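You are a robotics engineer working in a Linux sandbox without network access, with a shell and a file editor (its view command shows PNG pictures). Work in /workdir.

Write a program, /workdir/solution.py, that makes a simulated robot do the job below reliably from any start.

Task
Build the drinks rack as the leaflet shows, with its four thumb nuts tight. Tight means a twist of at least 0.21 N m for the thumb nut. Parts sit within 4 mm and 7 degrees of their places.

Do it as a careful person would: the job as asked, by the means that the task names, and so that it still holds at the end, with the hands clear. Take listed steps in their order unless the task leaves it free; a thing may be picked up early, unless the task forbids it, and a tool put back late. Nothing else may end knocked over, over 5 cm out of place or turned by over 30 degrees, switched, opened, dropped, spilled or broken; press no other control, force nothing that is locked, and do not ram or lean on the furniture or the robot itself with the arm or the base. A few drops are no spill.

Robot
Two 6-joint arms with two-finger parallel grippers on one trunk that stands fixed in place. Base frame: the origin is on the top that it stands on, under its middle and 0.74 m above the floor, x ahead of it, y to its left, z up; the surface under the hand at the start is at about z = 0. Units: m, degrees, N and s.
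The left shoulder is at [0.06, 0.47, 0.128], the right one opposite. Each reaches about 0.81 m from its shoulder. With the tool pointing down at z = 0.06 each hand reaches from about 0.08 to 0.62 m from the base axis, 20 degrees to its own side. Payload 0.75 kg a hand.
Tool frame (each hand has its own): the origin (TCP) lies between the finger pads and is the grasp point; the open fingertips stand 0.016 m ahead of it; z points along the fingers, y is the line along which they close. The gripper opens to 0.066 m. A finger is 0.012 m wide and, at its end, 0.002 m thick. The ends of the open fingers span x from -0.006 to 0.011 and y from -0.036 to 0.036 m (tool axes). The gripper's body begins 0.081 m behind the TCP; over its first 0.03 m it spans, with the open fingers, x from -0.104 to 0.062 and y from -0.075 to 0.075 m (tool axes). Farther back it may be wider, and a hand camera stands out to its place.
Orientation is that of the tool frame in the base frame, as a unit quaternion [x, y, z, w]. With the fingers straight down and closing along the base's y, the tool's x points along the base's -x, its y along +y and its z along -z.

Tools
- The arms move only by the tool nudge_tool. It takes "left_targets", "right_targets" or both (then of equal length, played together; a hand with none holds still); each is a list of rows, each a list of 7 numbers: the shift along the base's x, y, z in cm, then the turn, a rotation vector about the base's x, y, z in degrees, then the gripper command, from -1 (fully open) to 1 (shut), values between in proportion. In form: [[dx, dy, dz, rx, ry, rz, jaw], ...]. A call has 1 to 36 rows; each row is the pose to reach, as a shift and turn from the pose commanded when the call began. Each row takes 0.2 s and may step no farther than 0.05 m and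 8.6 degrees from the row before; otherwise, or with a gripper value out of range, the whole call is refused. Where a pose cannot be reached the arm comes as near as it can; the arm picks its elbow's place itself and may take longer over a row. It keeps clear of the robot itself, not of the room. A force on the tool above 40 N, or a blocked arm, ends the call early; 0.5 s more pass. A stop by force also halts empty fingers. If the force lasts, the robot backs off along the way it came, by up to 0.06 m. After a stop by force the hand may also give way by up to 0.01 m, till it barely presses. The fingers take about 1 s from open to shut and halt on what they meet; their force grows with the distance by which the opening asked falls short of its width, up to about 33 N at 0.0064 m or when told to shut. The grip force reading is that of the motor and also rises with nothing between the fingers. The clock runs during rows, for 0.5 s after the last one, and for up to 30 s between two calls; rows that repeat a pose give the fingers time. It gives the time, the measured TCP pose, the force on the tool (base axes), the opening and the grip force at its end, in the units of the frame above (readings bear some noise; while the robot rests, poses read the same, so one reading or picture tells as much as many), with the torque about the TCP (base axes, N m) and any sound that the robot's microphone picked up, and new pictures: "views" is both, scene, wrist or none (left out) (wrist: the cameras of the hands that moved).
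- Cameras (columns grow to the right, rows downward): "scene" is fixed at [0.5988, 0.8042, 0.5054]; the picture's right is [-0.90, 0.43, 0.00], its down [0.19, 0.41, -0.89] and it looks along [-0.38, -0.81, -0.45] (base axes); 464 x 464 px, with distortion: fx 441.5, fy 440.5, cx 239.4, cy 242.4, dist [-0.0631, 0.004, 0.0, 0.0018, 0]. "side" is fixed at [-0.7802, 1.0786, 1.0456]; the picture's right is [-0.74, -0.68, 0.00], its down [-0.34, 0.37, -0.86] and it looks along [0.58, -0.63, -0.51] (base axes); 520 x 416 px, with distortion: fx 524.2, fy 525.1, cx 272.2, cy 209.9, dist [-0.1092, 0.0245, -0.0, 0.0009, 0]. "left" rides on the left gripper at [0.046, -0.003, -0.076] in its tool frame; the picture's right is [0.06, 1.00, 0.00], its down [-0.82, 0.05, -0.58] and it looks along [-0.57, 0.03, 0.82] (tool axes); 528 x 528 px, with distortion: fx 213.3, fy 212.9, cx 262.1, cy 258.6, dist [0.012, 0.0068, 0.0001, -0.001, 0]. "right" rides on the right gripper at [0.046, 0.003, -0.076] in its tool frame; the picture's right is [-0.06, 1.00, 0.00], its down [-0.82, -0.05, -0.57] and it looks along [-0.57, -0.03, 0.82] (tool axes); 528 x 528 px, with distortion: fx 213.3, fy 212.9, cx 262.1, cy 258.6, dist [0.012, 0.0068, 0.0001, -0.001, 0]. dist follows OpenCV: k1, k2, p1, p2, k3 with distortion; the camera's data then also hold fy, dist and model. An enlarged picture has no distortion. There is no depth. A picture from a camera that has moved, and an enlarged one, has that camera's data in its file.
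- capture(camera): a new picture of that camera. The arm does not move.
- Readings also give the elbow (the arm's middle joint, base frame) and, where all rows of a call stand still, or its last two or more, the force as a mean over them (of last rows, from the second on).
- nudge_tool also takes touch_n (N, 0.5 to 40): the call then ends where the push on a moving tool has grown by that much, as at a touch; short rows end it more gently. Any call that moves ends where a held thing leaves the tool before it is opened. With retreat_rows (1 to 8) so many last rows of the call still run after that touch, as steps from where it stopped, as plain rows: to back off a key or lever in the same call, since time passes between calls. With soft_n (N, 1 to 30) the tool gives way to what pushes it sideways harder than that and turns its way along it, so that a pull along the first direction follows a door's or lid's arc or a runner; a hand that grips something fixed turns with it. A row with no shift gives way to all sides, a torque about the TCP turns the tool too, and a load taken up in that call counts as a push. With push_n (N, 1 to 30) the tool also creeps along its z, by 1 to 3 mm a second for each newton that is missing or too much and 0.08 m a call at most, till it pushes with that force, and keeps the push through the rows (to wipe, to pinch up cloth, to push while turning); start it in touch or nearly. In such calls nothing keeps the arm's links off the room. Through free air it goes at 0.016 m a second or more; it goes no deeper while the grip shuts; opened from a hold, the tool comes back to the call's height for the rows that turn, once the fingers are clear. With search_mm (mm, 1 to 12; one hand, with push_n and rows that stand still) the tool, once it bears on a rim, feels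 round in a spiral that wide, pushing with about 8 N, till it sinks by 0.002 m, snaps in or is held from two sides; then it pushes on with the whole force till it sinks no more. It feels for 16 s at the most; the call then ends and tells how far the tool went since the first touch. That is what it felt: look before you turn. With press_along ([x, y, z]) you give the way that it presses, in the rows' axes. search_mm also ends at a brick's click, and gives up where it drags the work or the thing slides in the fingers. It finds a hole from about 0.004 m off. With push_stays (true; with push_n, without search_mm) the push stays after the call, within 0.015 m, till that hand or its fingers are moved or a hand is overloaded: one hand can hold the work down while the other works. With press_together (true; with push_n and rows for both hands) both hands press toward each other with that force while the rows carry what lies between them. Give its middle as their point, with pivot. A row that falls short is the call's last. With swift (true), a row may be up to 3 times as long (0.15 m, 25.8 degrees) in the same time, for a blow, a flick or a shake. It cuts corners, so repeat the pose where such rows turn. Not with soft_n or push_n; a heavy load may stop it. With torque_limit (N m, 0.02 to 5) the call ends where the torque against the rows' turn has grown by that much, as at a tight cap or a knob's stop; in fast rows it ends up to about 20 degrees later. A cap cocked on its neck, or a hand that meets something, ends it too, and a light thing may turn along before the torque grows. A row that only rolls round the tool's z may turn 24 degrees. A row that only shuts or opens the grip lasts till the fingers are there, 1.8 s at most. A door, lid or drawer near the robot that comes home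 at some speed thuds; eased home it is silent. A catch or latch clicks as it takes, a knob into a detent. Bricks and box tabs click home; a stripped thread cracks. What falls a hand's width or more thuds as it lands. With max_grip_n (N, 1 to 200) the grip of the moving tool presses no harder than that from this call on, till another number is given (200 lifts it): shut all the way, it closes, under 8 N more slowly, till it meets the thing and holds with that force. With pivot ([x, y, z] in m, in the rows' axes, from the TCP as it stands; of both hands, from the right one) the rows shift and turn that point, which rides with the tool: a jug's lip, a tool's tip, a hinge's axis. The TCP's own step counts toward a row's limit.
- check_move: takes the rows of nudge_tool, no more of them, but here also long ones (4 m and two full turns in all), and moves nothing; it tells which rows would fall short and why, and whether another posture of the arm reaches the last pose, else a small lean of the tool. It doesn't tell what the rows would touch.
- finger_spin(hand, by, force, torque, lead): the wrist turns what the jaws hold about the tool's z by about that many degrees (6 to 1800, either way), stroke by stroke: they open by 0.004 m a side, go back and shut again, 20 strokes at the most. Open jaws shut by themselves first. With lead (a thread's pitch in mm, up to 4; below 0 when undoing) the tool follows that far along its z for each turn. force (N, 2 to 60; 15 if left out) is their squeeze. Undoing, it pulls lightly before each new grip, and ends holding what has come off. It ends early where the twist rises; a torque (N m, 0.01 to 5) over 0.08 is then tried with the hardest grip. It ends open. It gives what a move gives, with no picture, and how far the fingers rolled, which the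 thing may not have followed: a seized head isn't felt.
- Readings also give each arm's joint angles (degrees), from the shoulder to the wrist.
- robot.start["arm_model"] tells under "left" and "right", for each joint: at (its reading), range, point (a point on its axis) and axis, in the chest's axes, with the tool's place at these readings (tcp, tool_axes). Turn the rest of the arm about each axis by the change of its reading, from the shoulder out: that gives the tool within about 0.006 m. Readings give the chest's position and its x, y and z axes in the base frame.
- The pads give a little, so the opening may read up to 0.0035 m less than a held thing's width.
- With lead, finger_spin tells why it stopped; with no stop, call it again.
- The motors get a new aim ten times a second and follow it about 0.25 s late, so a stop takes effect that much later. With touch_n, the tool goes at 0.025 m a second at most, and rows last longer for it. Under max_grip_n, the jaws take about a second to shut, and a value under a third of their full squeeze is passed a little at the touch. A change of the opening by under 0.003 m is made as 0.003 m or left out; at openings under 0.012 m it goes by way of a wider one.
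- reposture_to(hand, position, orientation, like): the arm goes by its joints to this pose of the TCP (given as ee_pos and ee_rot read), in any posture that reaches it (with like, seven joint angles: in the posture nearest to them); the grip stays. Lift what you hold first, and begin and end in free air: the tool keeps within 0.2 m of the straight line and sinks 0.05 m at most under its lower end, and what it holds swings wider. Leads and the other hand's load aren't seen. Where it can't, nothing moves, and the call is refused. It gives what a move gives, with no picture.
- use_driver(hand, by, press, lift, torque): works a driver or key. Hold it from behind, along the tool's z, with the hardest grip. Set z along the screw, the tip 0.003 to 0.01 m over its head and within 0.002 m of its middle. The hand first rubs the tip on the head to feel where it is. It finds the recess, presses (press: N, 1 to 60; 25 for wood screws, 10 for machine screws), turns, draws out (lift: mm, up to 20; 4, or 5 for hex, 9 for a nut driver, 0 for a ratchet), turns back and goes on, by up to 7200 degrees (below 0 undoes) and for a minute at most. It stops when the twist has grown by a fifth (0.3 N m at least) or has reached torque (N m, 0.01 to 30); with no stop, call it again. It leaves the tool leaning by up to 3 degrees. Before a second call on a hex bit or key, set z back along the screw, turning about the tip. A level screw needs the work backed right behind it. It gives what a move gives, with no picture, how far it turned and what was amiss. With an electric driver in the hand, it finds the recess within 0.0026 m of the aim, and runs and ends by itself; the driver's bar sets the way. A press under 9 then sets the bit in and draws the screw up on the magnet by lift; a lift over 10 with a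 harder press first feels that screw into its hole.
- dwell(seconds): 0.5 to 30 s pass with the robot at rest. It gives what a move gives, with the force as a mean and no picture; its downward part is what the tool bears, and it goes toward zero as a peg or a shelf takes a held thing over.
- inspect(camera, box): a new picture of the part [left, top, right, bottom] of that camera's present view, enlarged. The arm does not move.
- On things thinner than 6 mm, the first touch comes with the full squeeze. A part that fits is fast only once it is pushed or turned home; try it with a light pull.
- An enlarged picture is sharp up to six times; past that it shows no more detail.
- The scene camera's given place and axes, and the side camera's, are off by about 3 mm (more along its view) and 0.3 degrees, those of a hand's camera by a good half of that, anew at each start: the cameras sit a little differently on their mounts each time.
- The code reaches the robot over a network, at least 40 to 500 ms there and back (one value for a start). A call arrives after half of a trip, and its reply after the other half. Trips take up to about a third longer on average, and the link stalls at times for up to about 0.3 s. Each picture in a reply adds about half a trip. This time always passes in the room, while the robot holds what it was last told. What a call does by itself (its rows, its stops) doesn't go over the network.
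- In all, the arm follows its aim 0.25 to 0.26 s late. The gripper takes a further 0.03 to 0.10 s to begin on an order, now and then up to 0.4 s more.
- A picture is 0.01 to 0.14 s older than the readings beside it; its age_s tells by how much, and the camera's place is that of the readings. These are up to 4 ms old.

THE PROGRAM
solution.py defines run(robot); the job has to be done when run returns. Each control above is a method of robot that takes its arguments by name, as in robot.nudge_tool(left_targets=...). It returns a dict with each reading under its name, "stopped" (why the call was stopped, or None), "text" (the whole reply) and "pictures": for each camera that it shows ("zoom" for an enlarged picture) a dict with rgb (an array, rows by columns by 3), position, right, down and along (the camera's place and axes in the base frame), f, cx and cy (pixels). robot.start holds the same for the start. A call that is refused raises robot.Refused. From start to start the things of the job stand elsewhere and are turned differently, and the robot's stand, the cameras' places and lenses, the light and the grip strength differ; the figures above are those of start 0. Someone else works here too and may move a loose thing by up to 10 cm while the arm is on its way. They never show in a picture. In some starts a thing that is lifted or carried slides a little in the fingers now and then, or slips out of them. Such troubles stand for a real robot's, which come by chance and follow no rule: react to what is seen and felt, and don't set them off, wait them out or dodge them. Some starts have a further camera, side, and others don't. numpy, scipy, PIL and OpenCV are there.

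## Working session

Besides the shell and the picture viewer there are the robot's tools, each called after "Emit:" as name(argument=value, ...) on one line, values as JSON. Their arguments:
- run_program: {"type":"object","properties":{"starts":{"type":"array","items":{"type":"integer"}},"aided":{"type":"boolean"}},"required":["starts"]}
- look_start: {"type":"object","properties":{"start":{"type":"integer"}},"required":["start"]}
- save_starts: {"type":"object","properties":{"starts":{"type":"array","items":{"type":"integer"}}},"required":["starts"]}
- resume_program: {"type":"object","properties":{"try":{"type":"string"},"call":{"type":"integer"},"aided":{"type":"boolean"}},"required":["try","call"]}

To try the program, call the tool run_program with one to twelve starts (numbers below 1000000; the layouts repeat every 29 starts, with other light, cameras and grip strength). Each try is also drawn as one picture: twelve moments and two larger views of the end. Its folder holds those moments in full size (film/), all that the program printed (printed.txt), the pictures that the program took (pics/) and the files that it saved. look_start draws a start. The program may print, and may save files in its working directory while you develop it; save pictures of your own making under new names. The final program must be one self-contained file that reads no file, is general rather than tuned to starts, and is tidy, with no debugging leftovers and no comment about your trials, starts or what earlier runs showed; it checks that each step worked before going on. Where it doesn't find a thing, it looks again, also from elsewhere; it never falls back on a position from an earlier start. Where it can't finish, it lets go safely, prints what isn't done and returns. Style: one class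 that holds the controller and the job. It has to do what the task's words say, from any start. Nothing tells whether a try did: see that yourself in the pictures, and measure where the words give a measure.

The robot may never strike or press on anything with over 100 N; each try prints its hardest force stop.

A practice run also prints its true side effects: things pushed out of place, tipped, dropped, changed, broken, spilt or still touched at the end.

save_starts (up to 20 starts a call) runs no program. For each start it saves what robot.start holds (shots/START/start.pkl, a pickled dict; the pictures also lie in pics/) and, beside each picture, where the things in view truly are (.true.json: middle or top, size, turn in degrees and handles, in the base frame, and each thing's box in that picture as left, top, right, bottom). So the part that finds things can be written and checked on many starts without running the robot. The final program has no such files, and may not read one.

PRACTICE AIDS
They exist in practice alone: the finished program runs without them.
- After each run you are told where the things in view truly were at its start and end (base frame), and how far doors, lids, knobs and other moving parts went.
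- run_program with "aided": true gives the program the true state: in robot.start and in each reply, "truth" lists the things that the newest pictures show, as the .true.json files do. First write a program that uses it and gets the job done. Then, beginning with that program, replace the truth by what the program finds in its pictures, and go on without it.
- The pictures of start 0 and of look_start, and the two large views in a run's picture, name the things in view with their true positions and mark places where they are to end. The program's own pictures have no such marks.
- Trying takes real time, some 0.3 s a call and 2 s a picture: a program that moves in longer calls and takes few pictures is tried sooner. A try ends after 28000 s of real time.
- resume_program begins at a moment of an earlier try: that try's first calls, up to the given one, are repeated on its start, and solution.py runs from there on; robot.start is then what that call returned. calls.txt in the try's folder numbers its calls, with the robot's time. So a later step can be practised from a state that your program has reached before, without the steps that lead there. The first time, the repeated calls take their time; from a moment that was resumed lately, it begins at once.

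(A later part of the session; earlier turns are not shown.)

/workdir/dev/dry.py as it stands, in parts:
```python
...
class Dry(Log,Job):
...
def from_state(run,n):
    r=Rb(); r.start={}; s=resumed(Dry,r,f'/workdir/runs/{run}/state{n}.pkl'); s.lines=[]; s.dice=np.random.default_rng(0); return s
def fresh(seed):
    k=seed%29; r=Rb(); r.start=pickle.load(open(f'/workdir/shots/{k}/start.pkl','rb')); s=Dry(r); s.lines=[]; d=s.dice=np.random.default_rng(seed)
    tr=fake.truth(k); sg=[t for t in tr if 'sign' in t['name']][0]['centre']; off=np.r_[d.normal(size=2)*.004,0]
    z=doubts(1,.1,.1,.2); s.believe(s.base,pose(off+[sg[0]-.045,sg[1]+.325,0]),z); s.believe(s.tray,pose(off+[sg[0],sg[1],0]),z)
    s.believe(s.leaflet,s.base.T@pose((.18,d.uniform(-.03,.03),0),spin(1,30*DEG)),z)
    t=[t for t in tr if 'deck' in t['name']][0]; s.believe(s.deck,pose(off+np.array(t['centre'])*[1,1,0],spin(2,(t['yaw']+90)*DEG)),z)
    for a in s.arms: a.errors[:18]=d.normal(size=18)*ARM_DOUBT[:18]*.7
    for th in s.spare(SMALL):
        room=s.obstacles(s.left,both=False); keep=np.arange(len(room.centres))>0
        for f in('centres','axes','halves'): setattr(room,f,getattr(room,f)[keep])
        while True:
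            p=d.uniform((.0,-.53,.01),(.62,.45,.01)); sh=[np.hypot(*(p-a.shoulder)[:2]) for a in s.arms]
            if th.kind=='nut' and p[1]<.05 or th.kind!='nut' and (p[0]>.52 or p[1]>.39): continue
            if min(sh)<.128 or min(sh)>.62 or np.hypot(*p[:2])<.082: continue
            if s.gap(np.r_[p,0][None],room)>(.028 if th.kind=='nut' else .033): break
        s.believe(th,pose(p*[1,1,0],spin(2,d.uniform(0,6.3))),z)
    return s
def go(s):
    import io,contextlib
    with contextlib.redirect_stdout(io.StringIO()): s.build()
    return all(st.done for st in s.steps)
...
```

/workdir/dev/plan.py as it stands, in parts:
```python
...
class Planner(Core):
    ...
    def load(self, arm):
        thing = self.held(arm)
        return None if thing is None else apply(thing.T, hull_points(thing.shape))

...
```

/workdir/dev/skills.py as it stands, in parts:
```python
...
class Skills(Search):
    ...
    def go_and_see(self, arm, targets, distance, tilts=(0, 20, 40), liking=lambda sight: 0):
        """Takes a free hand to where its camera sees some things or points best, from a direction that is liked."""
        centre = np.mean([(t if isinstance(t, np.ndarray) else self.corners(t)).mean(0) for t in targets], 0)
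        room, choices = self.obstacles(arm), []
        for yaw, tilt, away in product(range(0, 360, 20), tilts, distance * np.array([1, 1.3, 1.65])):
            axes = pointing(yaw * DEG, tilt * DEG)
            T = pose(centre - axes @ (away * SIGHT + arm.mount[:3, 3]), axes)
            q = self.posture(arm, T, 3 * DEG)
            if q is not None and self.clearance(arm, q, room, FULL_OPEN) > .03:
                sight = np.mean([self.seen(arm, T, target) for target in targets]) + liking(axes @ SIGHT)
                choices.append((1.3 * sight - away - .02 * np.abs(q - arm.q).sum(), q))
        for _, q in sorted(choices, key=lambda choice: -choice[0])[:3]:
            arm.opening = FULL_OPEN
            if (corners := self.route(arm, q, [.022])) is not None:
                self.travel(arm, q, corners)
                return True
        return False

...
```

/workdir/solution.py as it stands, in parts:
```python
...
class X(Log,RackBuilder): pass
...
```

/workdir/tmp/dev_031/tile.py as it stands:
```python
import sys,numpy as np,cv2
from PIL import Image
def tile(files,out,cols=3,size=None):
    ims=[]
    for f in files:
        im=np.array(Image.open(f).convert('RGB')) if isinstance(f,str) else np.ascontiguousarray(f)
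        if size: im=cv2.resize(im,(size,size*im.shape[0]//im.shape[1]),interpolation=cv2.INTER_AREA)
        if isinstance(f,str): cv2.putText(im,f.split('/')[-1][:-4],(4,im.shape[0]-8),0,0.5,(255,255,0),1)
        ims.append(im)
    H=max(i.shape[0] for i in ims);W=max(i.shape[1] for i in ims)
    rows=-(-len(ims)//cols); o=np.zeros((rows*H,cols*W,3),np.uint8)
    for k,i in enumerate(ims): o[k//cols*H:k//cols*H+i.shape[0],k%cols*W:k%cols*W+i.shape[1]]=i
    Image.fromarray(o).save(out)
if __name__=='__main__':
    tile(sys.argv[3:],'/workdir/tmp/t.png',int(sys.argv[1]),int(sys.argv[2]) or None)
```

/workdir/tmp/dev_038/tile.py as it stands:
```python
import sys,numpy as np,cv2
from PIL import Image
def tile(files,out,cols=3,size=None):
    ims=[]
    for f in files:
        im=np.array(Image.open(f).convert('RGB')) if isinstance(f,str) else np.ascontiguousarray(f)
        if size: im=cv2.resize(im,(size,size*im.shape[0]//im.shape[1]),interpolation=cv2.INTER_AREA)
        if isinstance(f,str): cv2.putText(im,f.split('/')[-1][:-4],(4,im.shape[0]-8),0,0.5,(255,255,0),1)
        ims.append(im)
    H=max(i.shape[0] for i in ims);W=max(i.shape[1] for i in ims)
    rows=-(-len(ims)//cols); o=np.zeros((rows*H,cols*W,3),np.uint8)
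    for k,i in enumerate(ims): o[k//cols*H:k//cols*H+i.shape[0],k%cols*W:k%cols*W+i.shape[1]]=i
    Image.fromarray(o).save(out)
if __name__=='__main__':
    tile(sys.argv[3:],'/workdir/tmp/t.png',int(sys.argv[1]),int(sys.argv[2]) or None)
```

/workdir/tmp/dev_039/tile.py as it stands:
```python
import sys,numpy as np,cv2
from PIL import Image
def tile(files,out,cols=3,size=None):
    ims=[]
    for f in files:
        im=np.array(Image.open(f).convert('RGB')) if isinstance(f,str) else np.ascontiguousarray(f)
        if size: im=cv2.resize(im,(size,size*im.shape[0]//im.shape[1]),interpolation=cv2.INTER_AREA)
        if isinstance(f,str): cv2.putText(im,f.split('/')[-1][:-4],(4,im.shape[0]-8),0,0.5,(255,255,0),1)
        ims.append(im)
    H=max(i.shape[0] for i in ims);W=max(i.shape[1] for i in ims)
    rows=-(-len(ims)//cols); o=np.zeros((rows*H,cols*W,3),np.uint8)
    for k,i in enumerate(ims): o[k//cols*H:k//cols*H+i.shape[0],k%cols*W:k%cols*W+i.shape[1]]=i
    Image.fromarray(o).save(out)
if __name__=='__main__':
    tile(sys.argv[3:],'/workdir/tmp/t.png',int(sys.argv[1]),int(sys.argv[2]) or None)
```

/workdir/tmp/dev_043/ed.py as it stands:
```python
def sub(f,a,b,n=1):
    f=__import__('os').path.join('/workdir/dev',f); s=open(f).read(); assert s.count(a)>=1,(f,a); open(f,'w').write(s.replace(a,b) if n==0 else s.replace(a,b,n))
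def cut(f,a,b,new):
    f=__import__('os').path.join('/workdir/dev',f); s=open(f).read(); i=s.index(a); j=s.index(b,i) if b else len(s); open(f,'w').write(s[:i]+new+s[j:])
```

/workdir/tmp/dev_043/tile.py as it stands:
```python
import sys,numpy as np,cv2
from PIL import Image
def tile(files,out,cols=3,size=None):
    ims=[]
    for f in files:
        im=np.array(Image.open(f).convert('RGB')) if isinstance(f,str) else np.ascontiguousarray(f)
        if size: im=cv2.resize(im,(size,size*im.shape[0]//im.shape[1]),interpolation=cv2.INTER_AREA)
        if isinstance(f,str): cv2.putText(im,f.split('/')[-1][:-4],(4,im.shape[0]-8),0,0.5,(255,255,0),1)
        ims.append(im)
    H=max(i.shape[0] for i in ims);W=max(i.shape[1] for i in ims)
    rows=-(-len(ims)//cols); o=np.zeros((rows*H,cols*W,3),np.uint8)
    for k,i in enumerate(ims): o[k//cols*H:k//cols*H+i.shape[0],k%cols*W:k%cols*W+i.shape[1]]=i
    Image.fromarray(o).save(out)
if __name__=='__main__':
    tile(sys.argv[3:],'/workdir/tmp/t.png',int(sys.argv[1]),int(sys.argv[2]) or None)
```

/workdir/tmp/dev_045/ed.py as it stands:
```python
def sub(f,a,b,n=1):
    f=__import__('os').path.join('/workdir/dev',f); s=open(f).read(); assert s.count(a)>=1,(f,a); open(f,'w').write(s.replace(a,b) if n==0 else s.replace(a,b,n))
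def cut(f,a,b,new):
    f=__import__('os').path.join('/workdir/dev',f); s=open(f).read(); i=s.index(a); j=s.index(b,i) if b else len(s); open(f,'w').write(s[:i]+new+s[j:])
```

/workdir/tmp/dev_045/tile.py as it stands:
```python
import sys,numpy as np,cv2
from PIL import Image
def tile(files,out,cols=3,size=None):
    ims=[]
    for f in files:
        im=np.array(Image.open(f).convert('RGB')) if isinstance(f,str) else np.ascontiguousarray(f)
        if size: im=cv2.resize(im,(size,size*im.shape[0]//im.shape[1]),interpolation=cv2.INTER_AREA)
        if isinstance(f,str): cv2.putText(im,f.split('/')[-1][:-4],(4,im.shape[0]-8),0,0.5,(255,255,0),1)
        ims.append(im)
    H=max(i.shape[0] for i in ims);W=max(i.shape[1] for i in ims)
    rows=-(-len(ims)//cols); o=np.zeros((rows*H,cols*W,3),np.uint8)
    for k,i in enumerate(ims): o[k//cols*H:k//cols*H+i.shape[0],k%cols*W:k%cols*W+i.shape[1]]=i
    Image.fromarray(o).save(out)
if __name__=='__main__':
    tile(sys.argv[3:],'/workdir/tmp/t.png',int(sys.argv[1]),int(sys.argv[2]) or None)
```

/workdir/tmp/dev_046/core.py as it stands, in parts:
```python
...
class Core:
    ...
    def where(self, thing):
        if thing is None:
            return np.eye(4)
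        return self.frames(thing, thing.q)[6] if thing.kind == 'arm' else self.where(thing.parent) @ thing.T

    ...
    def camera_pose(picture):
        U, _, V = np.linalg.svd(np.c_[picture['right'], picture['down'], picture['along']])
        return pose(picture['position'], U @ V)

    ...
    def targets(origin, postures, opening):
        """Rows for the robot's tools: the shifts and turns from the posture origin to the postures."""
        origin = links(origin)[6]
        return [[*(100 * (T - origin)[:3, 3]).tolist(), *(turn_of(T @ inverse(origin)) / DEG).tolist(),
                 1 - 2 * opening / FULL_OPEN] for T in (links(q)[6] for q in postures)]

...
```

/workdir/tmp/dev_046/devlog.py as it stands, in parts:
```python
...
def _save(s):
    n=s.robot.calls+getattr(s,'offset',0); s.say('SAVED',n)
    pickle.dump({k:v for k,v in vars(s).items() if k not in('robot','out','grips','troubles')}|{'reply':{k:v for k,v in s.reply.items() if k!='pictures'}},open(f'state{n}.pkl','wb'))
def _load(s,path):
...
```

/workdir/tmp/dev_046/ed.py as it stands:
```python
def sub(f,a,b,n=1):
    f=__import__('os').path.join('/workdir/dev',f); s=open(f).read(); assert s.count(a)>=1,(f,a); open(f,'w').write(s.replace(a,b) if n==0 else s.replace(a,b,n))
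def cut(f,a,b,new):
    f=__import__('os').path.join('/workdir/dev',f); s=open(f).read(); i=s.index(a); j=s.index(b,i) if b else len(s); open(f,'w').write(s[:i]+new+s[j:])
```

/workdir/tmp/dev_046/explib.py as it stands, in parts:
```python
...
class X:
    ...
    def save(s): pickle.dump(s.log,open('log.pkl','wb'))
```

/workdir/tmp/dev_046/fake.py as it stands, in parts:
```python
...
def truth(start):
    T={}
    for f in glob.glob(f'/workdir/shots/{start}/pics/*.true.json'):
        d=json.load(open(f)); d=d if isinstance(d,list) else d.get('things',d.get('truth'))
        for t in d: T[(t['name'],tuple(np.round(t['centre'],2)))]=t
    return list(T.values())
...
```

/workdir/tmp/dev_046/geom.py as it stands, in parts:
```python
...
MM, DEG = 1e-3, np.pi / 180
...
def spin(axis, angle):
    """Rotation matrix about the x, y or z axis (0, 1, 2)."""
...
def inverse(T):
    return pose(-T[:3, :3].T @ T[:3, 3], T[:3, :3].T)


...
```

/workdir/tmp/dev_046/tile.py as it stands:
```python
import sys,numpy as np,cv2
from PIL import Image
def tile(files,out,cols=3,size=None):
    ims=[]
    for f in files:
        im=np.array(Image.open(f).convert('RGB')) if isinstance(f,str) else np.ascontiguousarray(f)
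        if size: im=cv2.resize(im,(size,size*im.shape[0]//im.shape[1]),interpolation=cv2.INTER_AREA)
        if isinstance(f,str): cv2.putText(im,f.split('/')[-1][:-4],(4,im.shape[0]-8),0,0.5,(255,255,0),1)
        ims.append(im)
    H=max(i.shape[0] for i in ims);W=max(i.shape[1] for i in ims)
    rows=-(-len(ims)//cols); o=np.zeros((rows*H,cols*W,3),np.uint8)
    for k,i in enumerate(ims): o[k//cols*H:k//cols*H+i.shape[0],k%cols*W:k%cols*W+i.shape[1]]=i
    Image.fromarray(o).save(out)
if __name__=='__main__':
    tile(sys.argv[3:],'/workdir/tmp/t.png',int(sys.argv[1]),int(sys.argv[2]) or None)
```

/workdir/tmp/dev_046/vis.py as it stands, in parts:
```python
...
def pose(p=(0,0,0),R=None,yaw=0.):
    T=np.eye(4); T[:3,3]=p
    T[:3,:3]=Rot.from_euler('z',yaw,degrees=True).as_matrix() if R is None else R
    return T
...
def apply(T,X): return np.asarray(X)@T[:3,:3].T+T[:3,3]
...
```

```bash
cd /workdir; sed -n 127,190p runs/047_start108/out.txt | cut -c1-170; cat > /tmp/t20.py <<'E'
import sys; sys.path.insert(0,'/workdir/dev')
from dry import *
s=from_state('047_start108',87)
old=Dry.go_and_see
def gs(s,arm,targets,*a,**k):
    rr=[]
    oroute=s.route
    def route(arm,goal,*a):
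        r=oroute(arm,goal,*a); rr.append(r is not None); return r
    s.route=route
    r=old(s,arm,targets,*a,**k); del s.route
    print('see',arm.name,getattr(targets[0],'kind','pts'),r,rr, s.where(arm)[:3,3]); return r
Dry.go_and_see=gs
s.quiet=False
print(go(s))
E
python3 /tmp/t20.py | cut -c1-150
```

```text
 155.4 #87 PLAN blue right right tilt -10 0.012 0.3 False [  94.29 -286.65    0.  ] [297.89 -67.    18.02]
 169.2 #90   pic42 right blue score 0.99 n 81 surprise 1.5 [-0.63 -0.   -1.33  0.02 -0.09 -0.01] 
 171.8 #92   pic43 right blue score 0.80 n 189 surprise 2.2 [-0.07  0.6  -0.28 -0.85 -0.76 -0.13] 
 175.8 #95   lined up [ 1.09  0.26  0.94  0.01 -0.11 -0.03]
 180.4 #99   lined up [-0.56  0.34  0.14  0.49 -0.09  0.01]
 183.5 #101   gripped 0.0109 32.8 [ 0.34 -1.22  0.05 -0.52  0.14 -0.07]
 186.3 #104   pic44 right blue score 0.75 n 187 surprise 0.6 [-0.23 -1.07 -0.21  1.62 -0.26  0.03] 
 186.3 #104   pic44 right blue score 0.74 n 187 surprise 1.7 [-0.3   1.98 -6.49  1.67 -0.25  0.04] 
 186.3 #104   pic44 right blue score 0.77 n 181 surprise 3.4 [ -0.38   5.05 -12.75   1.6   -0.25   0.04] 
 186.3 #104   pic44 right blue score 0.68 n 131 surprise 1.1 [-0.06  0.24 -1.31 -4.62 -0.17  0.08] 
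 186.3 #104   pic44 right blue score 0.51 n 129 surprise 2.0 [ 0.52  6.07  1.42 -4.31  0.02  0.42] REJECT
 186.3 #104   in hand [ 0.01 -0.12  0.34  0.09  1.5   0.17]
 194.2 #106   pic45 right base score 0.89 n 734 surprise 0.8 [ 0.25  0.27 -0.24 -0.01  0.02  0.04] 
 194.2 #107   pic46 right blue score 0.71 n 175 surprise 2.5 [ 0.17  1.21  5.03 -9.13  0.13  0.21] 
 194.2 #107   pic46 right blue score 0.66 n 185 surprise 1.5 [-0.04  3.14 -4.86  1.9  -0.04 -0.13] 
 194.2 #107   pic46 right blue score 0.65 n 173 surprise 2.8 [ 0.29  7.3  -5.63 -6.79  0.56  0.33] 
 194.2 #107   pic46 right blue score 0.55 n 165 surprise 3.5 [ 0.31  9.38 -8.54 -6.68  0.54  0.33] REJECT
 194.2 #107   pic46 right blue score 0.53 n 135 surprise 3.0 [ 0.58  8.9  -3.22 -6.35  0.36  0.23] REJECT
 194.2 #107   in hand [-3.16 -0.16  4.13  0.4  -7.62  0.27]
 199.5 #110   lined up [ 1.16  0.55  0.42  0.07 -0.23  0.19]
 204.3 #114   lined up [ 0.48  0.34  0.62  0.06 -0.09  0.  ]
 205.7 #115   entered [0.62 1.12 2.39 0.14 0.02 0.16] [-0.7, -0.1, 1.1]
 207.5 #116   seated [ 0.28  2.46  0.97  0.55  0.07 -0.09] [1.2, 1.9, 0.2]
 207.5 #117   pic47 right base score 0.89 n 698 surprise 0.5 [ 0.15 -0.02 -0.17 -0.02 -0.01  0.03] 
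 207.5 #118   pic48 right blue score 0.65 n 175 surprise 1.9 [-0.23 -0.96 -4.45  7.18 -0.26 -0.34] 
 207.5 #118   pic48 right blue score 0.64 n 107 surprise 1.9 [-0.05  2.88 -5.58 -4.22  0.16  0.3 ] 
 207.5 #118   pic48 right blue score 0.62 n 143 surprise 1.3 [-0.24  1.33 -3.85 -0.93 -0.11  0.04] 
 207.5 #118   pic48 right blue score 0.52 n 85 surprise 3.4 [  0.05   7.85 -10.75  -4.31   0.14   0.26] REJECT
 207.5 #118   pic48 right blue score 0.49 n 53 surprise 1.0 [-0.06  0.34  1.7  -3.31  0.19  0.14] REJECT
 207.5 #118   in hand [-0.45 -0.17  1.03  0.36 -0.43  0.14]
 207.5 #118   short [-0.38 -2.04  4.78 -6.55  0.18  0.01]
 210.8 #120   pic49 right base score 0.91 n 745 surprise 0.7 [ 0.36  0.12 -0.05 -0.    0.04  0.04] 
 210.8 #121   pic50 right blue score 0.62 n 186 surprise 1.0 [ 0.03 -0.17  0.1   4.46 -0.29 -0.17] 
 210.8 #121   pic50 right blue score 0.65 n 173 surprise 1.8 [ 0.38  3.86 -0.4  -4.74  0.32  0.34] 
 210.8 #121   pic50 right blue score 0.65 n 173 surprise 2.8 [ 0.29  6.79 -6.68 -4.77  0.3   0.33] 
 210.8 #121   pic50 right blue score 0.60 n 129 surprise 2.6 [ 0.53  6.61 -2.88 -4.51  0.2   0.3 ] 
 210.8 #121   pic50 right blue score 0.59 n 133 surprise 3.0 [ 0.62  7.85 -3.75 -4.33  0.17  0.24] REJECT
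 210.8 #121   in hand [-4.26 -0.08  5.53  0.21 -5.19  0.22]
 216.1 #124   lined up [ 0.02 -0.24 -0.99 -0.26  0.25 -0.17]
 217.6 #125   entered [ 0.7  -0.79  1.59 -0.08 -0.23 -0.09] [0.6, 0.6, 1.0]
 219.2 #126   seated [ 0.98 -0.76  1.17  0.16  0.17 -0.23] [-0.9, -4.8, 7.0]
 219.2 #127   pic51 right base score 0.92 n 687 surprise 0.4 [-0.17 -0.06 -0.05  0.01 -0.03  0.01] 
 219.2 #128   pic52 right blue score 0.63 n 161 surprise 0.8 [ 0.   -0.15 -0.61  1.24 -0.02  0.09] 
 219.2 #128   pic52 right blue score 0.66 n 107 surprise 1.6 [-0.09  2.52 -5.56  0.02 -0.02  0.05] 
 219.2 #128   pic52 right blue score 0.66 n 105 surprise 3.3 [ -0.19   4.97 -11.98  -0.22  -0.01   0.05] 
 219.2 #128   pic52 right blue score 0.47 n 83 surprise 1.3 [ 0.28  0.18  0.91 -3.1   0.16  0.07] REJECT
 219.2 #128   pic52 right blue score 0.29 n 55 surprise 1.0 [-0.1   2.13 -1.2  -0.83  0.05  0.07] REJECT
 219.2 #128   in hand [-4.94 -0.09  6.31  0.2  -5.17  0.27]
 219.2 #128   short [-0.08 -0.39  0.33  0.27  0.38 -0.28]
 231.7 #133   pic53 right base score 0.78 n 1439 surprise 1.5 [ 0.77  0.13 -0.36 -0.19  0.09 -0.05] 
 231.7 #133   pic53 right blue score 0.32 n 124 surprise 2.4 [-0.68  0.98 -1.82 -1.3  -0.15 -1.44] REJECT
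 231.7 #133   pic53 right blue score 0.31 n 127 surprise 3.3 [-0.57 -3.27  0.16 -0.71  0.51 -0.5 ] REJECT
 245.2 #136   pic54 left base score 0.82 n 1425 surprise 1.9 [ 1.07  0.19  0.2   0.21  0.23 -0.02] 
 245.2 #136   pic54 left blue score 0.32 n 122 surprise 2.3 [-0.73  1.25 -1.69 -0.78  0.25 -1.24] REJECT
 245.2 #136   pic54 left blue score 0.31 n 124 surprise 3.1 [-0.36 -3.04  0.18 -0.42  0.58 -0.64] REJECT
 245.2 #136 TROUBLE the blue does not sit in its place
 258.9 #139   pic55 right blue score 0.81 n 137 surprise 5.4 [ -2.87  -4.44   0.24  -1.72  -0.51 -14.83] 
 258.9 #139   pic55 right blue score 0.95 n 108 surprise 5.4 [ -2.54   3.59  -0.75  -1.43  -1.02 -14.95] 
 258.9 #139   pic55 right blue score 0.27 n 143 surprise 2.8 [ 4.08 -2.18 -5.62 -0.74 -0.46 -6.73] REJECT
 258.9 #139   pic55 right blue score 0.98 n 110 surprise 1.6 [-6.06  0.12 -0.15 -1.1   0.31 -2.01] 
 258.9 #139   pic55 right blue score 0.18 n 146 surprise 1.1 [ 1.12 -2.19 -2.21  0.24 -1.52 -0.15] REJECT
 258.9 #139   pic55 right blue score 0.97 n 112 surprise 4.4 [-9.39 -2.57  0.24 -0.63  1.52 10.86] 
 258.9 #139 PLAN blue right right tilt 0 0.012 0.1 False [297.5  -73.4   22.09] [297.55 -68.74  18.03]
 265.0 #141   pic56 right base score 0.88 n 832 surprise 1.1 [ 0.2   1.54  0.38 -0.01 -0.1   0.37] 
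True
```

```bash
cd /workdir; sed -i "s/s.where(arm)\[:3,3\]); return r/s.where(arm)[:3,3],file=sys.stderr); return r/" /tmp/t20.py; python3 /tmp/t20.py 2>&1 | cut -c1-150
```

```text
see left blue False [] [0.3  0.44 0.32]
see right blue True [True] [ 0.23 -0.07  0.1 ]
see left purple True [True] [ 0.2  -0.11  0.14]
see left divider True [True] [0.39 0.11 0.16]
see left divider True [True] [0.39 0.03 0.16]
see left green True [True] [0.23 0.02 0.1 ]
see left post True [True] [0.38 0.05 0.21]
see right post True [True] [ 0.39 -0.24  0.22]
see left deck True [True] [0.06 0.27 0.21]
see right deck True [True] [ 0.15 -0.14  0.3 ]
see left sign True [True] [ 0.3  -0.02  0.32]
see left divider True [True] [0.34 0.11 0.32]
see left divider True [True] [0.34 0.03 0.32]
see left red True [True] [0.22 0.09 0.29]
see left orange False [] [0.3  0.44 0.32]
see right orange True [True] [ 0.23 -0.07  0.26]
see left yellow True [True] [ 0.33 -0.05  0.29]
see right divider True [True] [ 0.35 -0.11  0.28]
see right yellow True [True] [ 0.23 -0.16  0.26]
True
```

```bash
cd /workdir; sed -i 's/distance \* np.array(\[1, 1.3, 1.65\])/distance * np.array([1, 1.3, 1.65, 2.1])/' dev/skills.py; python3 /tmp/t20.py 2>&1 | cut -c1-150; cat /tmp/dryA.txt /tmp/dryB.txt
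```

```text
see left blue True [True] [0.18 0.04 0.17]
see left purple True [True] [ 0.2  -0.11  0.14]
see left divider True [True] [0.39 0.11 0.16]
see left divider True [True] [0.39 0.03 0.16]
see left green True [True] [0.23 0.02 0.1 ]
see left post True [True] [0.38 0.05 0.21]
see right post True [True] [ 0.39 -0.24  0.21]
see left deck True [True] [0.06 0.27 0.21]
see right deck True [True] [ 0.18 -0.13  0.34]
see left sign True [True] [ 0.3  -0.02  0.32]
see left divider True [True] [0.39 0.11 0.32]
see left divider True [True] [0.34 0.03 0.31]
see left red True [True] [0.15 0.08 0.32]
see left orange True [True] [ 0.15 -0.01  0.32]
see left yellow True [True] [ 0.18 -0.05  0.32]
see right sign True [True] [ 0.35 -0.07  0.29]
see left red True [True] [0.23 0.02 0.26]
True
100 True 24 s slowest 1.3 dist 70 []
102 True 24 s slowest 0.8 dist 72 []
104 True 38 s slowest 2.1 dist 75 []
106 True 32 s slowest 2.1 dist 68 []
108 True 32 s slowest 1.5 dist 71 []
110 True 38 s slowest 4.7 dist 69 [('PINCH nut left 20 0.028 2.0 [ 0.14 -0.03  0.  ]', 'PLAN nut right right tilt 0 0.028 ')]
101 True 26 s slowest 0.7 dist 72 []
103 True 40 s slowest 5.2 dist 76 []
105 True 42 s slowest 1.2 dist 76 [('PINCH nut left 20 0.028 0.9 [0.23 0.06 0.  ]', 'PLAN nut right right tilt 0 0.028 '), ('PINCH nut left -35 0.028 2.0 [0.23 0.06 0.  ]', 'PLAN nut right right tilt 0 0.028 '), ('PINCH nut left 20 0.028 0.9 [ 0.11 -0.03  0.  ]', 'PLAN nut right right tilt 0 0.028 '), ('PINCH orange right 0 0.02 3.6 [ 0.17 -0.    0.  ]', 'PLAN red left left tilt 0 0.012 0.')]
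107 True 37 s slowest 2.2 dist 72 []
109 True 44 s slowest 3.0 dist 79 [('PINCH nut left 20 0.028 1.2 [0.11 0.09 0.  ]', 'PLAN nut right right tilt 0 0.028 ')]
```

```bash
cd /workdir; python3 - <<'E'
import sys; sys.path.insert(0,'dev')
from ed import *
sub('dev/skills.py',"choices.append((1.3 * sight - away - .02 * np.abs(q - arm.q).sum(), q))","choices.append((1.3 * sight - away - .3 * (away > 2 * distance) - .02 * np.abs(q - arm.q).sum(), q))")
E
python3 /tmp/t20.py 2>&1 | cut -c1-150; ls shots/5 shots/5/pics; python3 -c "
import json
t=json.load(open('shots/5/pics/000_scene.true.json')); print(type(t)); print(str(t)[:900])"
```

```text
see left blue True [True] [0.18 0.04 0.17]
see left purple True [True] [ 0.2  -0.11  0.14]
see left divider True [True] [0.39 0.11 0.16]
see left divider True [True] [0.39 0.03 0.16]
see left green True [True] [0.23 0.02 0.1 ]
see left post True [True] [0.38 0.05 0.21]
see right post True [True] [ 0.39 -0.24  0.21]
see left deck True [True] [0.06 0.27 0.21]
see right deck True [True] [ 0.18 -0.13  0.34]
see left sign True [True] [ 0.3  -0.02  0.32]
see left divider True [True] [0.39 0.11 0.32]
see left divider True [True] [0.34 0.03 0.31]
see left red True [True] [0.15 0.08 0.32]
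see left orange True [True] [ 0.15 -0.01  0.32]
see left yellow True [True] [ 0.18 -0.05  0.32]
see right sign True [True] [ 0.35 -0.07  0.29]
see left red True [True] [0.23 0.02 0.26]
True
shots/5:
pics
start.pkl

shots/5/pics:
000_left.json
000_left.png
000_left.true.json
000_right.json
000_right.png
000_right.true.json
000_scene.json
000_scene.png
000_scene.true.json
000_side.json
000_side.png
000_side.true.json
<class 'dict'>
{'time_s': 0.0, 'things': [{'name': 'upper deck', 'centre': [0.343, 0.265, 0.015], 'size': [0.324, 0.15, 0.03], 'yaw': -3.0, 'tilt': 0, 'foot_top_z': [0.0, 0.03], 'box': [138, 301, 334, 348]}, {'name': 'rack post', 'centre': [0.495, -0.253, 0.091], 'size': [0.02, 0.02, 0.166], 'yaw': -90.0, 'tilt': 0, 'foot_top_z': [0.008, 0.174], 'box': [171, 188, 181, 244]}, {'name': 'bay divider', 'centre': [0.295, -0.262, 0.033], 'size': [0.005, 0.08, 0.05], 'yaw': -90.0, 'tilt': 0, 'foot_top_z': [0.008, 0.058], 'box': [238, 231, 269, 247]}, {'name': 'rack post', 'centre': [0.495, -0.311, 0.091], 'size': [0.02, 0.02, 0.166], 'yaw': -90.0, 'tilt': 0, 'foot_top_z': [0.008, 0.174], 'box': [173, 185, 182, 239]}, {'name': 'bay divider', 'centre': [0.295, -0.314, 0.033], 'size': [0.005, 0.08, 0.05], 'yaw': -90.0, 'tilt': 0, 'foot_top_z': [0.008, 0.058], 'box': [238, 227, 267, 231]}, {'name': 'rack post', 'Traceback (most recent call last):
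  File "<stdin>", line 3, in <module>
  File "/workdir/dev/ed.py", line 2, in sub
    f=__import__('os').path.join('/workdir/dev',f); s=open(f).read(); assert s.count(a)>=1,(f,a); open(f,'w').write(s.replace(a,b) if n==0 else s.replace(a,b,n))
                                                      ~~~~^^^
FileNotFoundError: [Errno 2] No such file or directory: '/workdir/dev/dev/skills.py'
```

```bash
cd /workdir; python3 - <<'E'
import sys; sys.path.insert(0,'dev')
from ed import *
sub('skills.py',"choices.append((1.3 * sight - away - .02 * np.abs(q - arm.q).sum(), q))","choices.append((1.3 * sight - away - .3 * (away > 2 * distance) - .02 * np.abs(q - arm.q).sum(), q))")
E
python3 /tmp/t20.py 2>&1 | cut -c1-150; for d in runs/047*; do grep -h "leaflet" $d/out.txt | grep -v REJECT | head -1 | cut -c1-70; done
```

```text
see left blue True [True] [0.18 0.04 0.17]
see left purple True [True] [ 0.2  -0.11  0.14]
see left divider True [True] [0.39 0.11 0.16]
see left divider True [True] [0.39 0.03 0.16]
see left green True [True] [0.23 0.02 0.1 ]
see left post True [True] [0.38 0.05 0.21]
see right post True [True] [ 0.39 -0.24  0.21]
see left deck True [True] [0.06 0.27 0.21]
see right deck True [True] [ 0.18 -0.13  0.34]
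see left sign True [True] [ 0.3  -0.02  0.32]
see left divider True [True] [0.39 0.11 0.32]
see left divider True [True] [0.34 0.03 0.31]
see left red True [True] [0.22 0.09 0.29]
see left orange True [True] [ 0.15 -0.01  0.32]
see left yellow True [True] [ 0.18 -0.05  0.32]
see right sign True [True] [ 0.35 -0.07  0.29]
see left red True [True] [0.23 0.02 0.26]
True
  21.1 #10   pic4 left leaflet score 1.00 n 88 surprise 3.8 [-11.59  1
  20.0 #10   pic4 left leaflet score 1.00 n 81 surprise 0.7 [-1.74  1.
  57.9 #32   pic19 left leaflet score 1.00 n 70 surprise 2.5 [ 12.05 -
  50.4 #27   pic15 left leaflet score 0.94 n 62 surprise 1.0 [-7.09 -0
  20.8 #10   pic4 left leaflet score 1.00 n 94 surprise 0.7 [-1.29  3.
  21.6 #10   pic4 left leaflet score 1.00 n 113 surprise 1.0 [-0.67  5
  19.9 #10   pic4 left leaflet score 1.00 n 52 surprise 0.5 [-0.9   2.
  18.6 #10   pic4 left leaflet score 0.90 n 118 surprise 3.6 [-19.85 -
  20.7 #10   pic4 left leaflet score 1.00 n 78 surprise 0.6 [-1.89  3.
  21.1 #10   pic4 left leaflet score 1.00 n 65 surprise 0.5 [-0.76  2.
```

```bash
cd /workdir; pgrep -af dry.py; grep -n "away > 2" dev/skills.py; cat /tmp/dryA.txt /tmp/dryB.txt | cut -c1-200; python3 dev/tile.py 3 420 runs/047_start108/fit004.jpg runs/047_start109/fit004.jpg runs/047_start112/fit004.jpg runs/047_start113/fit004.jpg runs/047_start116/fit004.jpg runs/047_start117/fit004.jpg
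```

```text
14142 timeout 1700 python3 dev/dry.py 100 400 2
14144 timeout 1700 python3 dev/dry.py 101 400 2
91:                choices.append((1.3 * sight - away - .3 * (away > 2 * distance) - .02 * np.abs(q - arm.q).sum(), q))
100 True 24 s slowest 1.3 dist 70 []
102 True 24 s slowest 0.8 dist 72 []
104 True 38 s slowest 2.1 dist 75 []
106 True 32 s slowest 2.1 dist 68 []
108 True 32 s slowest 1.5 dist 71 []
110 True 38 s slowest 4.7 dist 69 [('PINCH nut left 20 0.028 2.0 [ 0.14 -0.03  0.  ]', 'PLAN nut right right tilt 0 0.028 ')]
112 True 32 s slowest 3.3 dist 70 [('PINCH nut right 20 0.028 1.0 [ 0.23 -0.    0.  ]', 'PLAN nut right right tilt 0 0.028 '), ('PINCH nut right 20 0.028 1.4 [ 0.2 -0.   0. ]', 'PLAN nut right right t
114 True 25 s slowest 0.7 dist 70 []
116 True 47 s slowest 1.3 dist 78 []
118 True 39 s slowest 2.9 dist 67 []
120 True 24 s slowest 0.6 dist 72 []
122 True 23 s slowest 0.6 dist 73 []
124 True 25 s slowest 1.6 dist 70 []
126 True 25 s slowest 1.2 dist 71 []
128 True 20 s slowest 0.7 dist 71 []
130 True 25 s slowest 2.4 dist 74 []
132 True 19 s slowest 0.6 dist 74 [('PINCH nut left 20 0.028 14.0 [ 0.23 -0.06  0.  ]', 'PLAN nut right right tilt 0 0.028 ')]
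134 True 25 s slowest 1.7 dist 75 [('PINCH red left 20 0.02 3.8 [ 0.11 -0.03  0.  ]', 'PLAN divider right right tilt 0 0.')]
136 True 21 s slowest 0.7 dist 71 []
138 True 19 s slowest 0.5 dist 67 []
140 True 23 s slowest 0.7 dist 73 []
142 True 21 s slowest 0.6 dist 73 []
144 True 28 s slowest 1.7 dist 80 [('PINCH nut left -35 0.028 1.9 [ 0.17 -0.09  0.  ]', 'PLAN nut right right tilt 0 0.028 ')]
146 True 22 s slowest 1.6 dist 69 []
148 True 24 s slowest 0.9 dist 71 []
150 True 25 s slowest 1.9 dist 73 [('PINCH nut left 20 0.028 1.9 [ 0.14 -0.06  0.  ]', 'PLAN nut right right tilt 0 0.028 ')]
152 True 20 s slowest 0.7 dist 70 [('PINCH nut left 35 0.028 14.6 [ 0.2  -0.03  0.  ]', 'PLAN nut right right tilt 0 0.028 ')]
154 True 24 s slowest 2.2 dist 72 []
156 True 27 s slowest 2.1 dist 73 []
158 True 22 s slowest 0.6 dist 68 []
160 True 25 s slowest 0.7 dist 72 []
162 True 22 s slowest 1.8 dist 70 []
101 True 26 s slowest 0.7 dist 72 []
103 True 40 s slowest 5.2 dist 76 []
105 True 42 s slowest 1.2 dist 76 [('PINCH nut left 20 0.028 0.9 [0.23 0.06 0.  ]', 'PLAN nut right right tilt 0 0.028 '), ('PINCH nut left -35 0.028 2.0 [0.23 0.06 0.  ]', 'PLAN nut right right tilt 
107 True 37 s slowest 2.2 dist 72 []
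109 True 44 s slowest 3.0 dist 79 [('PINCH nut left 20 0.028 1.2 [0.11 0.09 0.  ]', 'PLAN nut right right tilt 0 0.028 ')]
111 True 26 s slowest 0.8 dist 68 [('PINCH nut right 20 0.028 1.1 [ 0.08 -0.12  0.  ]', 'PLAN nut right right tilt 0 0.028 ')]
113 True 26 s slowest 1.0 dist 76 [('PINCH nut left 20 0.028 1.4 [0.11 0.06 0.  ]', 'PLAN nut right right tilt 0 0.028 ')]
115 True 39 s slowest 1.3 dist 76 [('PINCH nut left 20 0.028 2.7 [ 0.08 -0.09  0.  ]', 'PLAN nut right right tilt 0 0.028 ')]
117 True 38 s slowest 2.1 dist 67 []
119 True 31 s slowest 0.9 dist 76 []
121 True 24 s slowest 1.8 dist 67 []
123 True 28 s slowest 2.2 dist 76 [('PINCH nut right 20 0.028 1.1 [ 0.17 -0.12  0.  ]', 'PLAN nut right right tilt 0 0.028 ')]
125 True 22 s slowest 0.6 dist 71 []
127 True 26 s slowest 0.9 dist 75 []
129 True 20 s slowest 0.9 dist 68 []
131 True 21 s slowest 0.7 dist 69 [('PINCH nut left 20 0.028 0.9 [0.14 0.12 0.  ]', 'PLAN nut right right tilt 0 0.028 ')]
133 True 21 s slowest 1.6 dist 65 []
135 True 24 s slowest 1.2 dist 67 [('PINCH nut right 20 0.028 1.0 [0.11 0.06 0.  ]', 'PLAN nut right right tilt 0 0.028 ')]
137 True 29 s slowest 0.6 dist 81 []
139 True 22 s slowest 1.4 dist 75 []
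141 True 16 s slowest 0.6 dist 66 [('PINCH nut left 20 0.028 0.6 [ 0.17 -0.06  0.  ]', 'PLAN nut right right tilt 0 0.028 ')]
143 True 19 s slowest 0.6 dist 66 []
145 True 19 s slowest 0.8 dist 68 []
147 True 21 s slowest 0.5 dist 72 [('PINCH nut left 20 0.028 1.1 [ 0.2  -0.06  0.  ]', 'PLAN nut right right tilt 0 0.028 ')]
149 True 23 s slowest 0.7 dist 69 []
151 True 26 s slowest 0.8 dist 72 []
153 True 24 s slowest 1.5 dist 73 []
155 True 25 s slowest 1.7 dist 70 []
157 True 25 s slowest 1.5 dist 68 [('PINCH nut right 20 0.028 1.3 [0.14 0.03 0.  ]', 'PLAN nut right right tilt 0 0.028 ')]
159 True 22 s slowest 1.9 dist 74 []
161 True 22 s slowest 1.5 dist 72 []
```

View /workdir/tmp/t.png

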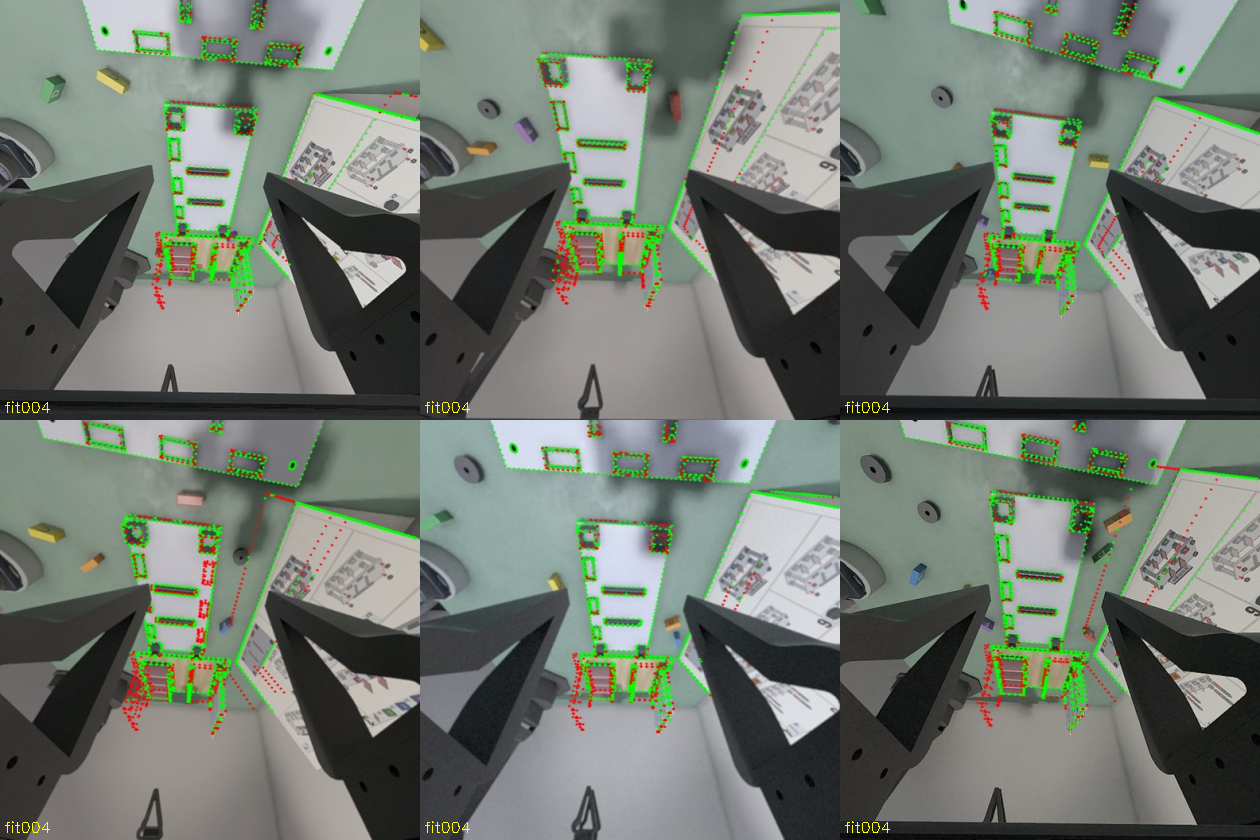

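```bash
cd /workdir; python3 dev/tile.py 3 420 shots/0/pics/000_left.png shots/5/pics/000_left.png shots/11/pics/000_left.png shots/0/pics/000_right.png shots/5/pics/000_right.png shots/11/pics/000_right.png; ls runs | head -80 | tr '\n' ' '; ls tmp | head -60 | tr '\n' ' '
```

```text
003_start1 004_start0 005_start0 006_start0 007_start0 008_start0 009_start0 010_start0 010_start10 010_start3 011_start0 011_start5 012_start0 013_start0 013_start2 014_start0 015_start0 016_start0 016_start1 016_start10 016_start11 016_start2 016_start3 016_start4 016_start5 016_start6 016_start7 016_start8 016_start9 017_start0 017_start3 017_start7 017_start9 018_start0 018_start3 018_start7 018_start9 019_start3 020_start3 021_start3 022_start3 023_start3 024_start3 025_start0 025_start1 025_start10 025_start11 025_start12 025_start13 025_start14 025_start2 025_start4 025_start6 025_start8 025_start9 026_start9 027_start0 028_start0 029_start0 030_start0 030_start11 030_start16 030_start2 030_start22 030_start5 030_start6 030_start9 031_start16 032_start6 033_start6 034_start16 034_start6 035_start16 035_start6 036_start16 036_start6 037_start16 037_start6 038_start16 038_start6 a0.png a1.png cal3_010_start0.pkl cal3_010_start10.pkl cal3_010_start3.pkl cal_010_start0.pkl cal_010_start10.pkl cal_010_start3.pkl dev_018 dev_024 dev_026 dev_031 dev_038 dev_039 dev_043 dev_045 dev_046 l.txt m_left_0.png m_left_12.png m_left_24.png m_right_0.png m_right_12.png m_right_24.png m_scene_0.png m_scene_12.png m_scene_24.png m_side_0.png m_side_12.png m_side_24.png n.py rows0.pkl rows6.pkl sim0 sim16 sim3 sim5 sv0.pkl sv1.pkl sv10.pkl sv11.pkl sv2.pkl sv3.pkl sv4.pkl sv5.pkl sv6.pkl sv7.pkl sv8.pkl sv9.pkl t.png t1.png wall.py 
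```

View /workdir/tmp/t.png

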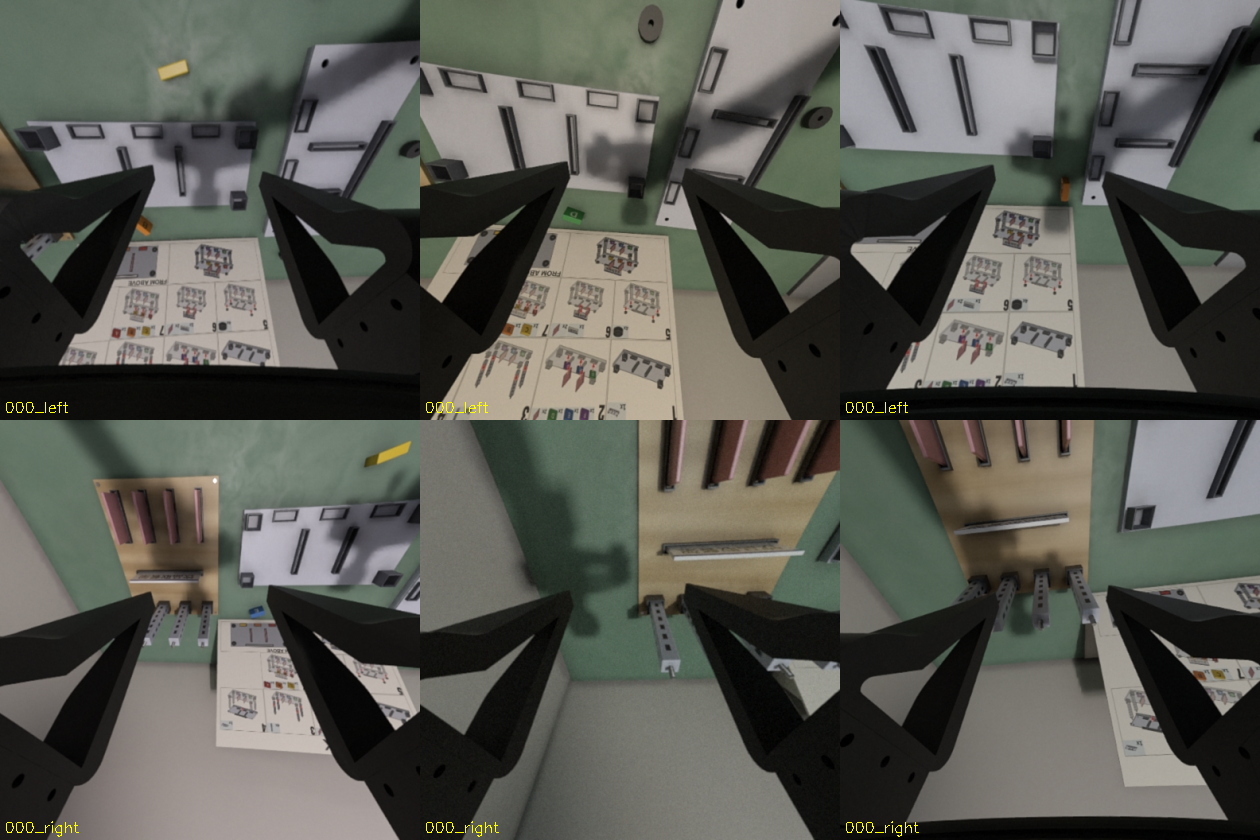

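```bash
cd /workdir; cat > /tmp/t21.py <<'E'
import sys; sys.path.insert(0,'/workdir/dev')
from devlog import *
import fake
tiles=[]
for k in range(29):
    st=pickle.load(open(f'/workdir/shots/{k}/start.pkl','rb')); tr=fake.truth(k); sg=[t for t in tr if 'sign' in t['name']][0]['centre']
    T=pose((sg[0]-.045+.18,sg[1]+.325,0),spin(1,30*DEG))
    y,z=np.meshgrid(np.linspace(.24,-.24,310),np.linspace(.34,-.02,232))
    P=apply(T,np.dstack([0*y,y,z])); best=None
    for cam in('left','right'):
        p=st['pictures'][cam]; X=apply(inverse(Core.camera_pose(p)),P); u=(X[...,:2]/X[...,2:]*p['f']+[p['cx'],p['cy']]).astype(np.float32)
        im=cv2.remap(p['rgb'],u[...,0],u[...,1],cv2.INTER_CUBIC)
        best=im if best is None else np.where((cv2.GaussianBlur(best.mean(2),(0,0),3)<55)[...,None],im,best)
    f=best.astype(float); f/=np.percentile(f.reshape(-1,3),85,axis=0); g=f.mean(2,keepdims=True); f=g+(f-g)*1.8
    im=np.uint8(np.clip(f*220,0,255)).copy(); cv2.putText(im,str(k),(2,228),0,.6,(255,255,0),2); tiles.append(im)
tiles.append(0*tiles[0])
Image.fromarray(np.vstack([np.hstack(tiles[i:i+5]) for i in range(0,30,5)])).save('/workdir/tmp/t.png')
E
python3 /tmp/t21.py
```

```text
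(no output)
```

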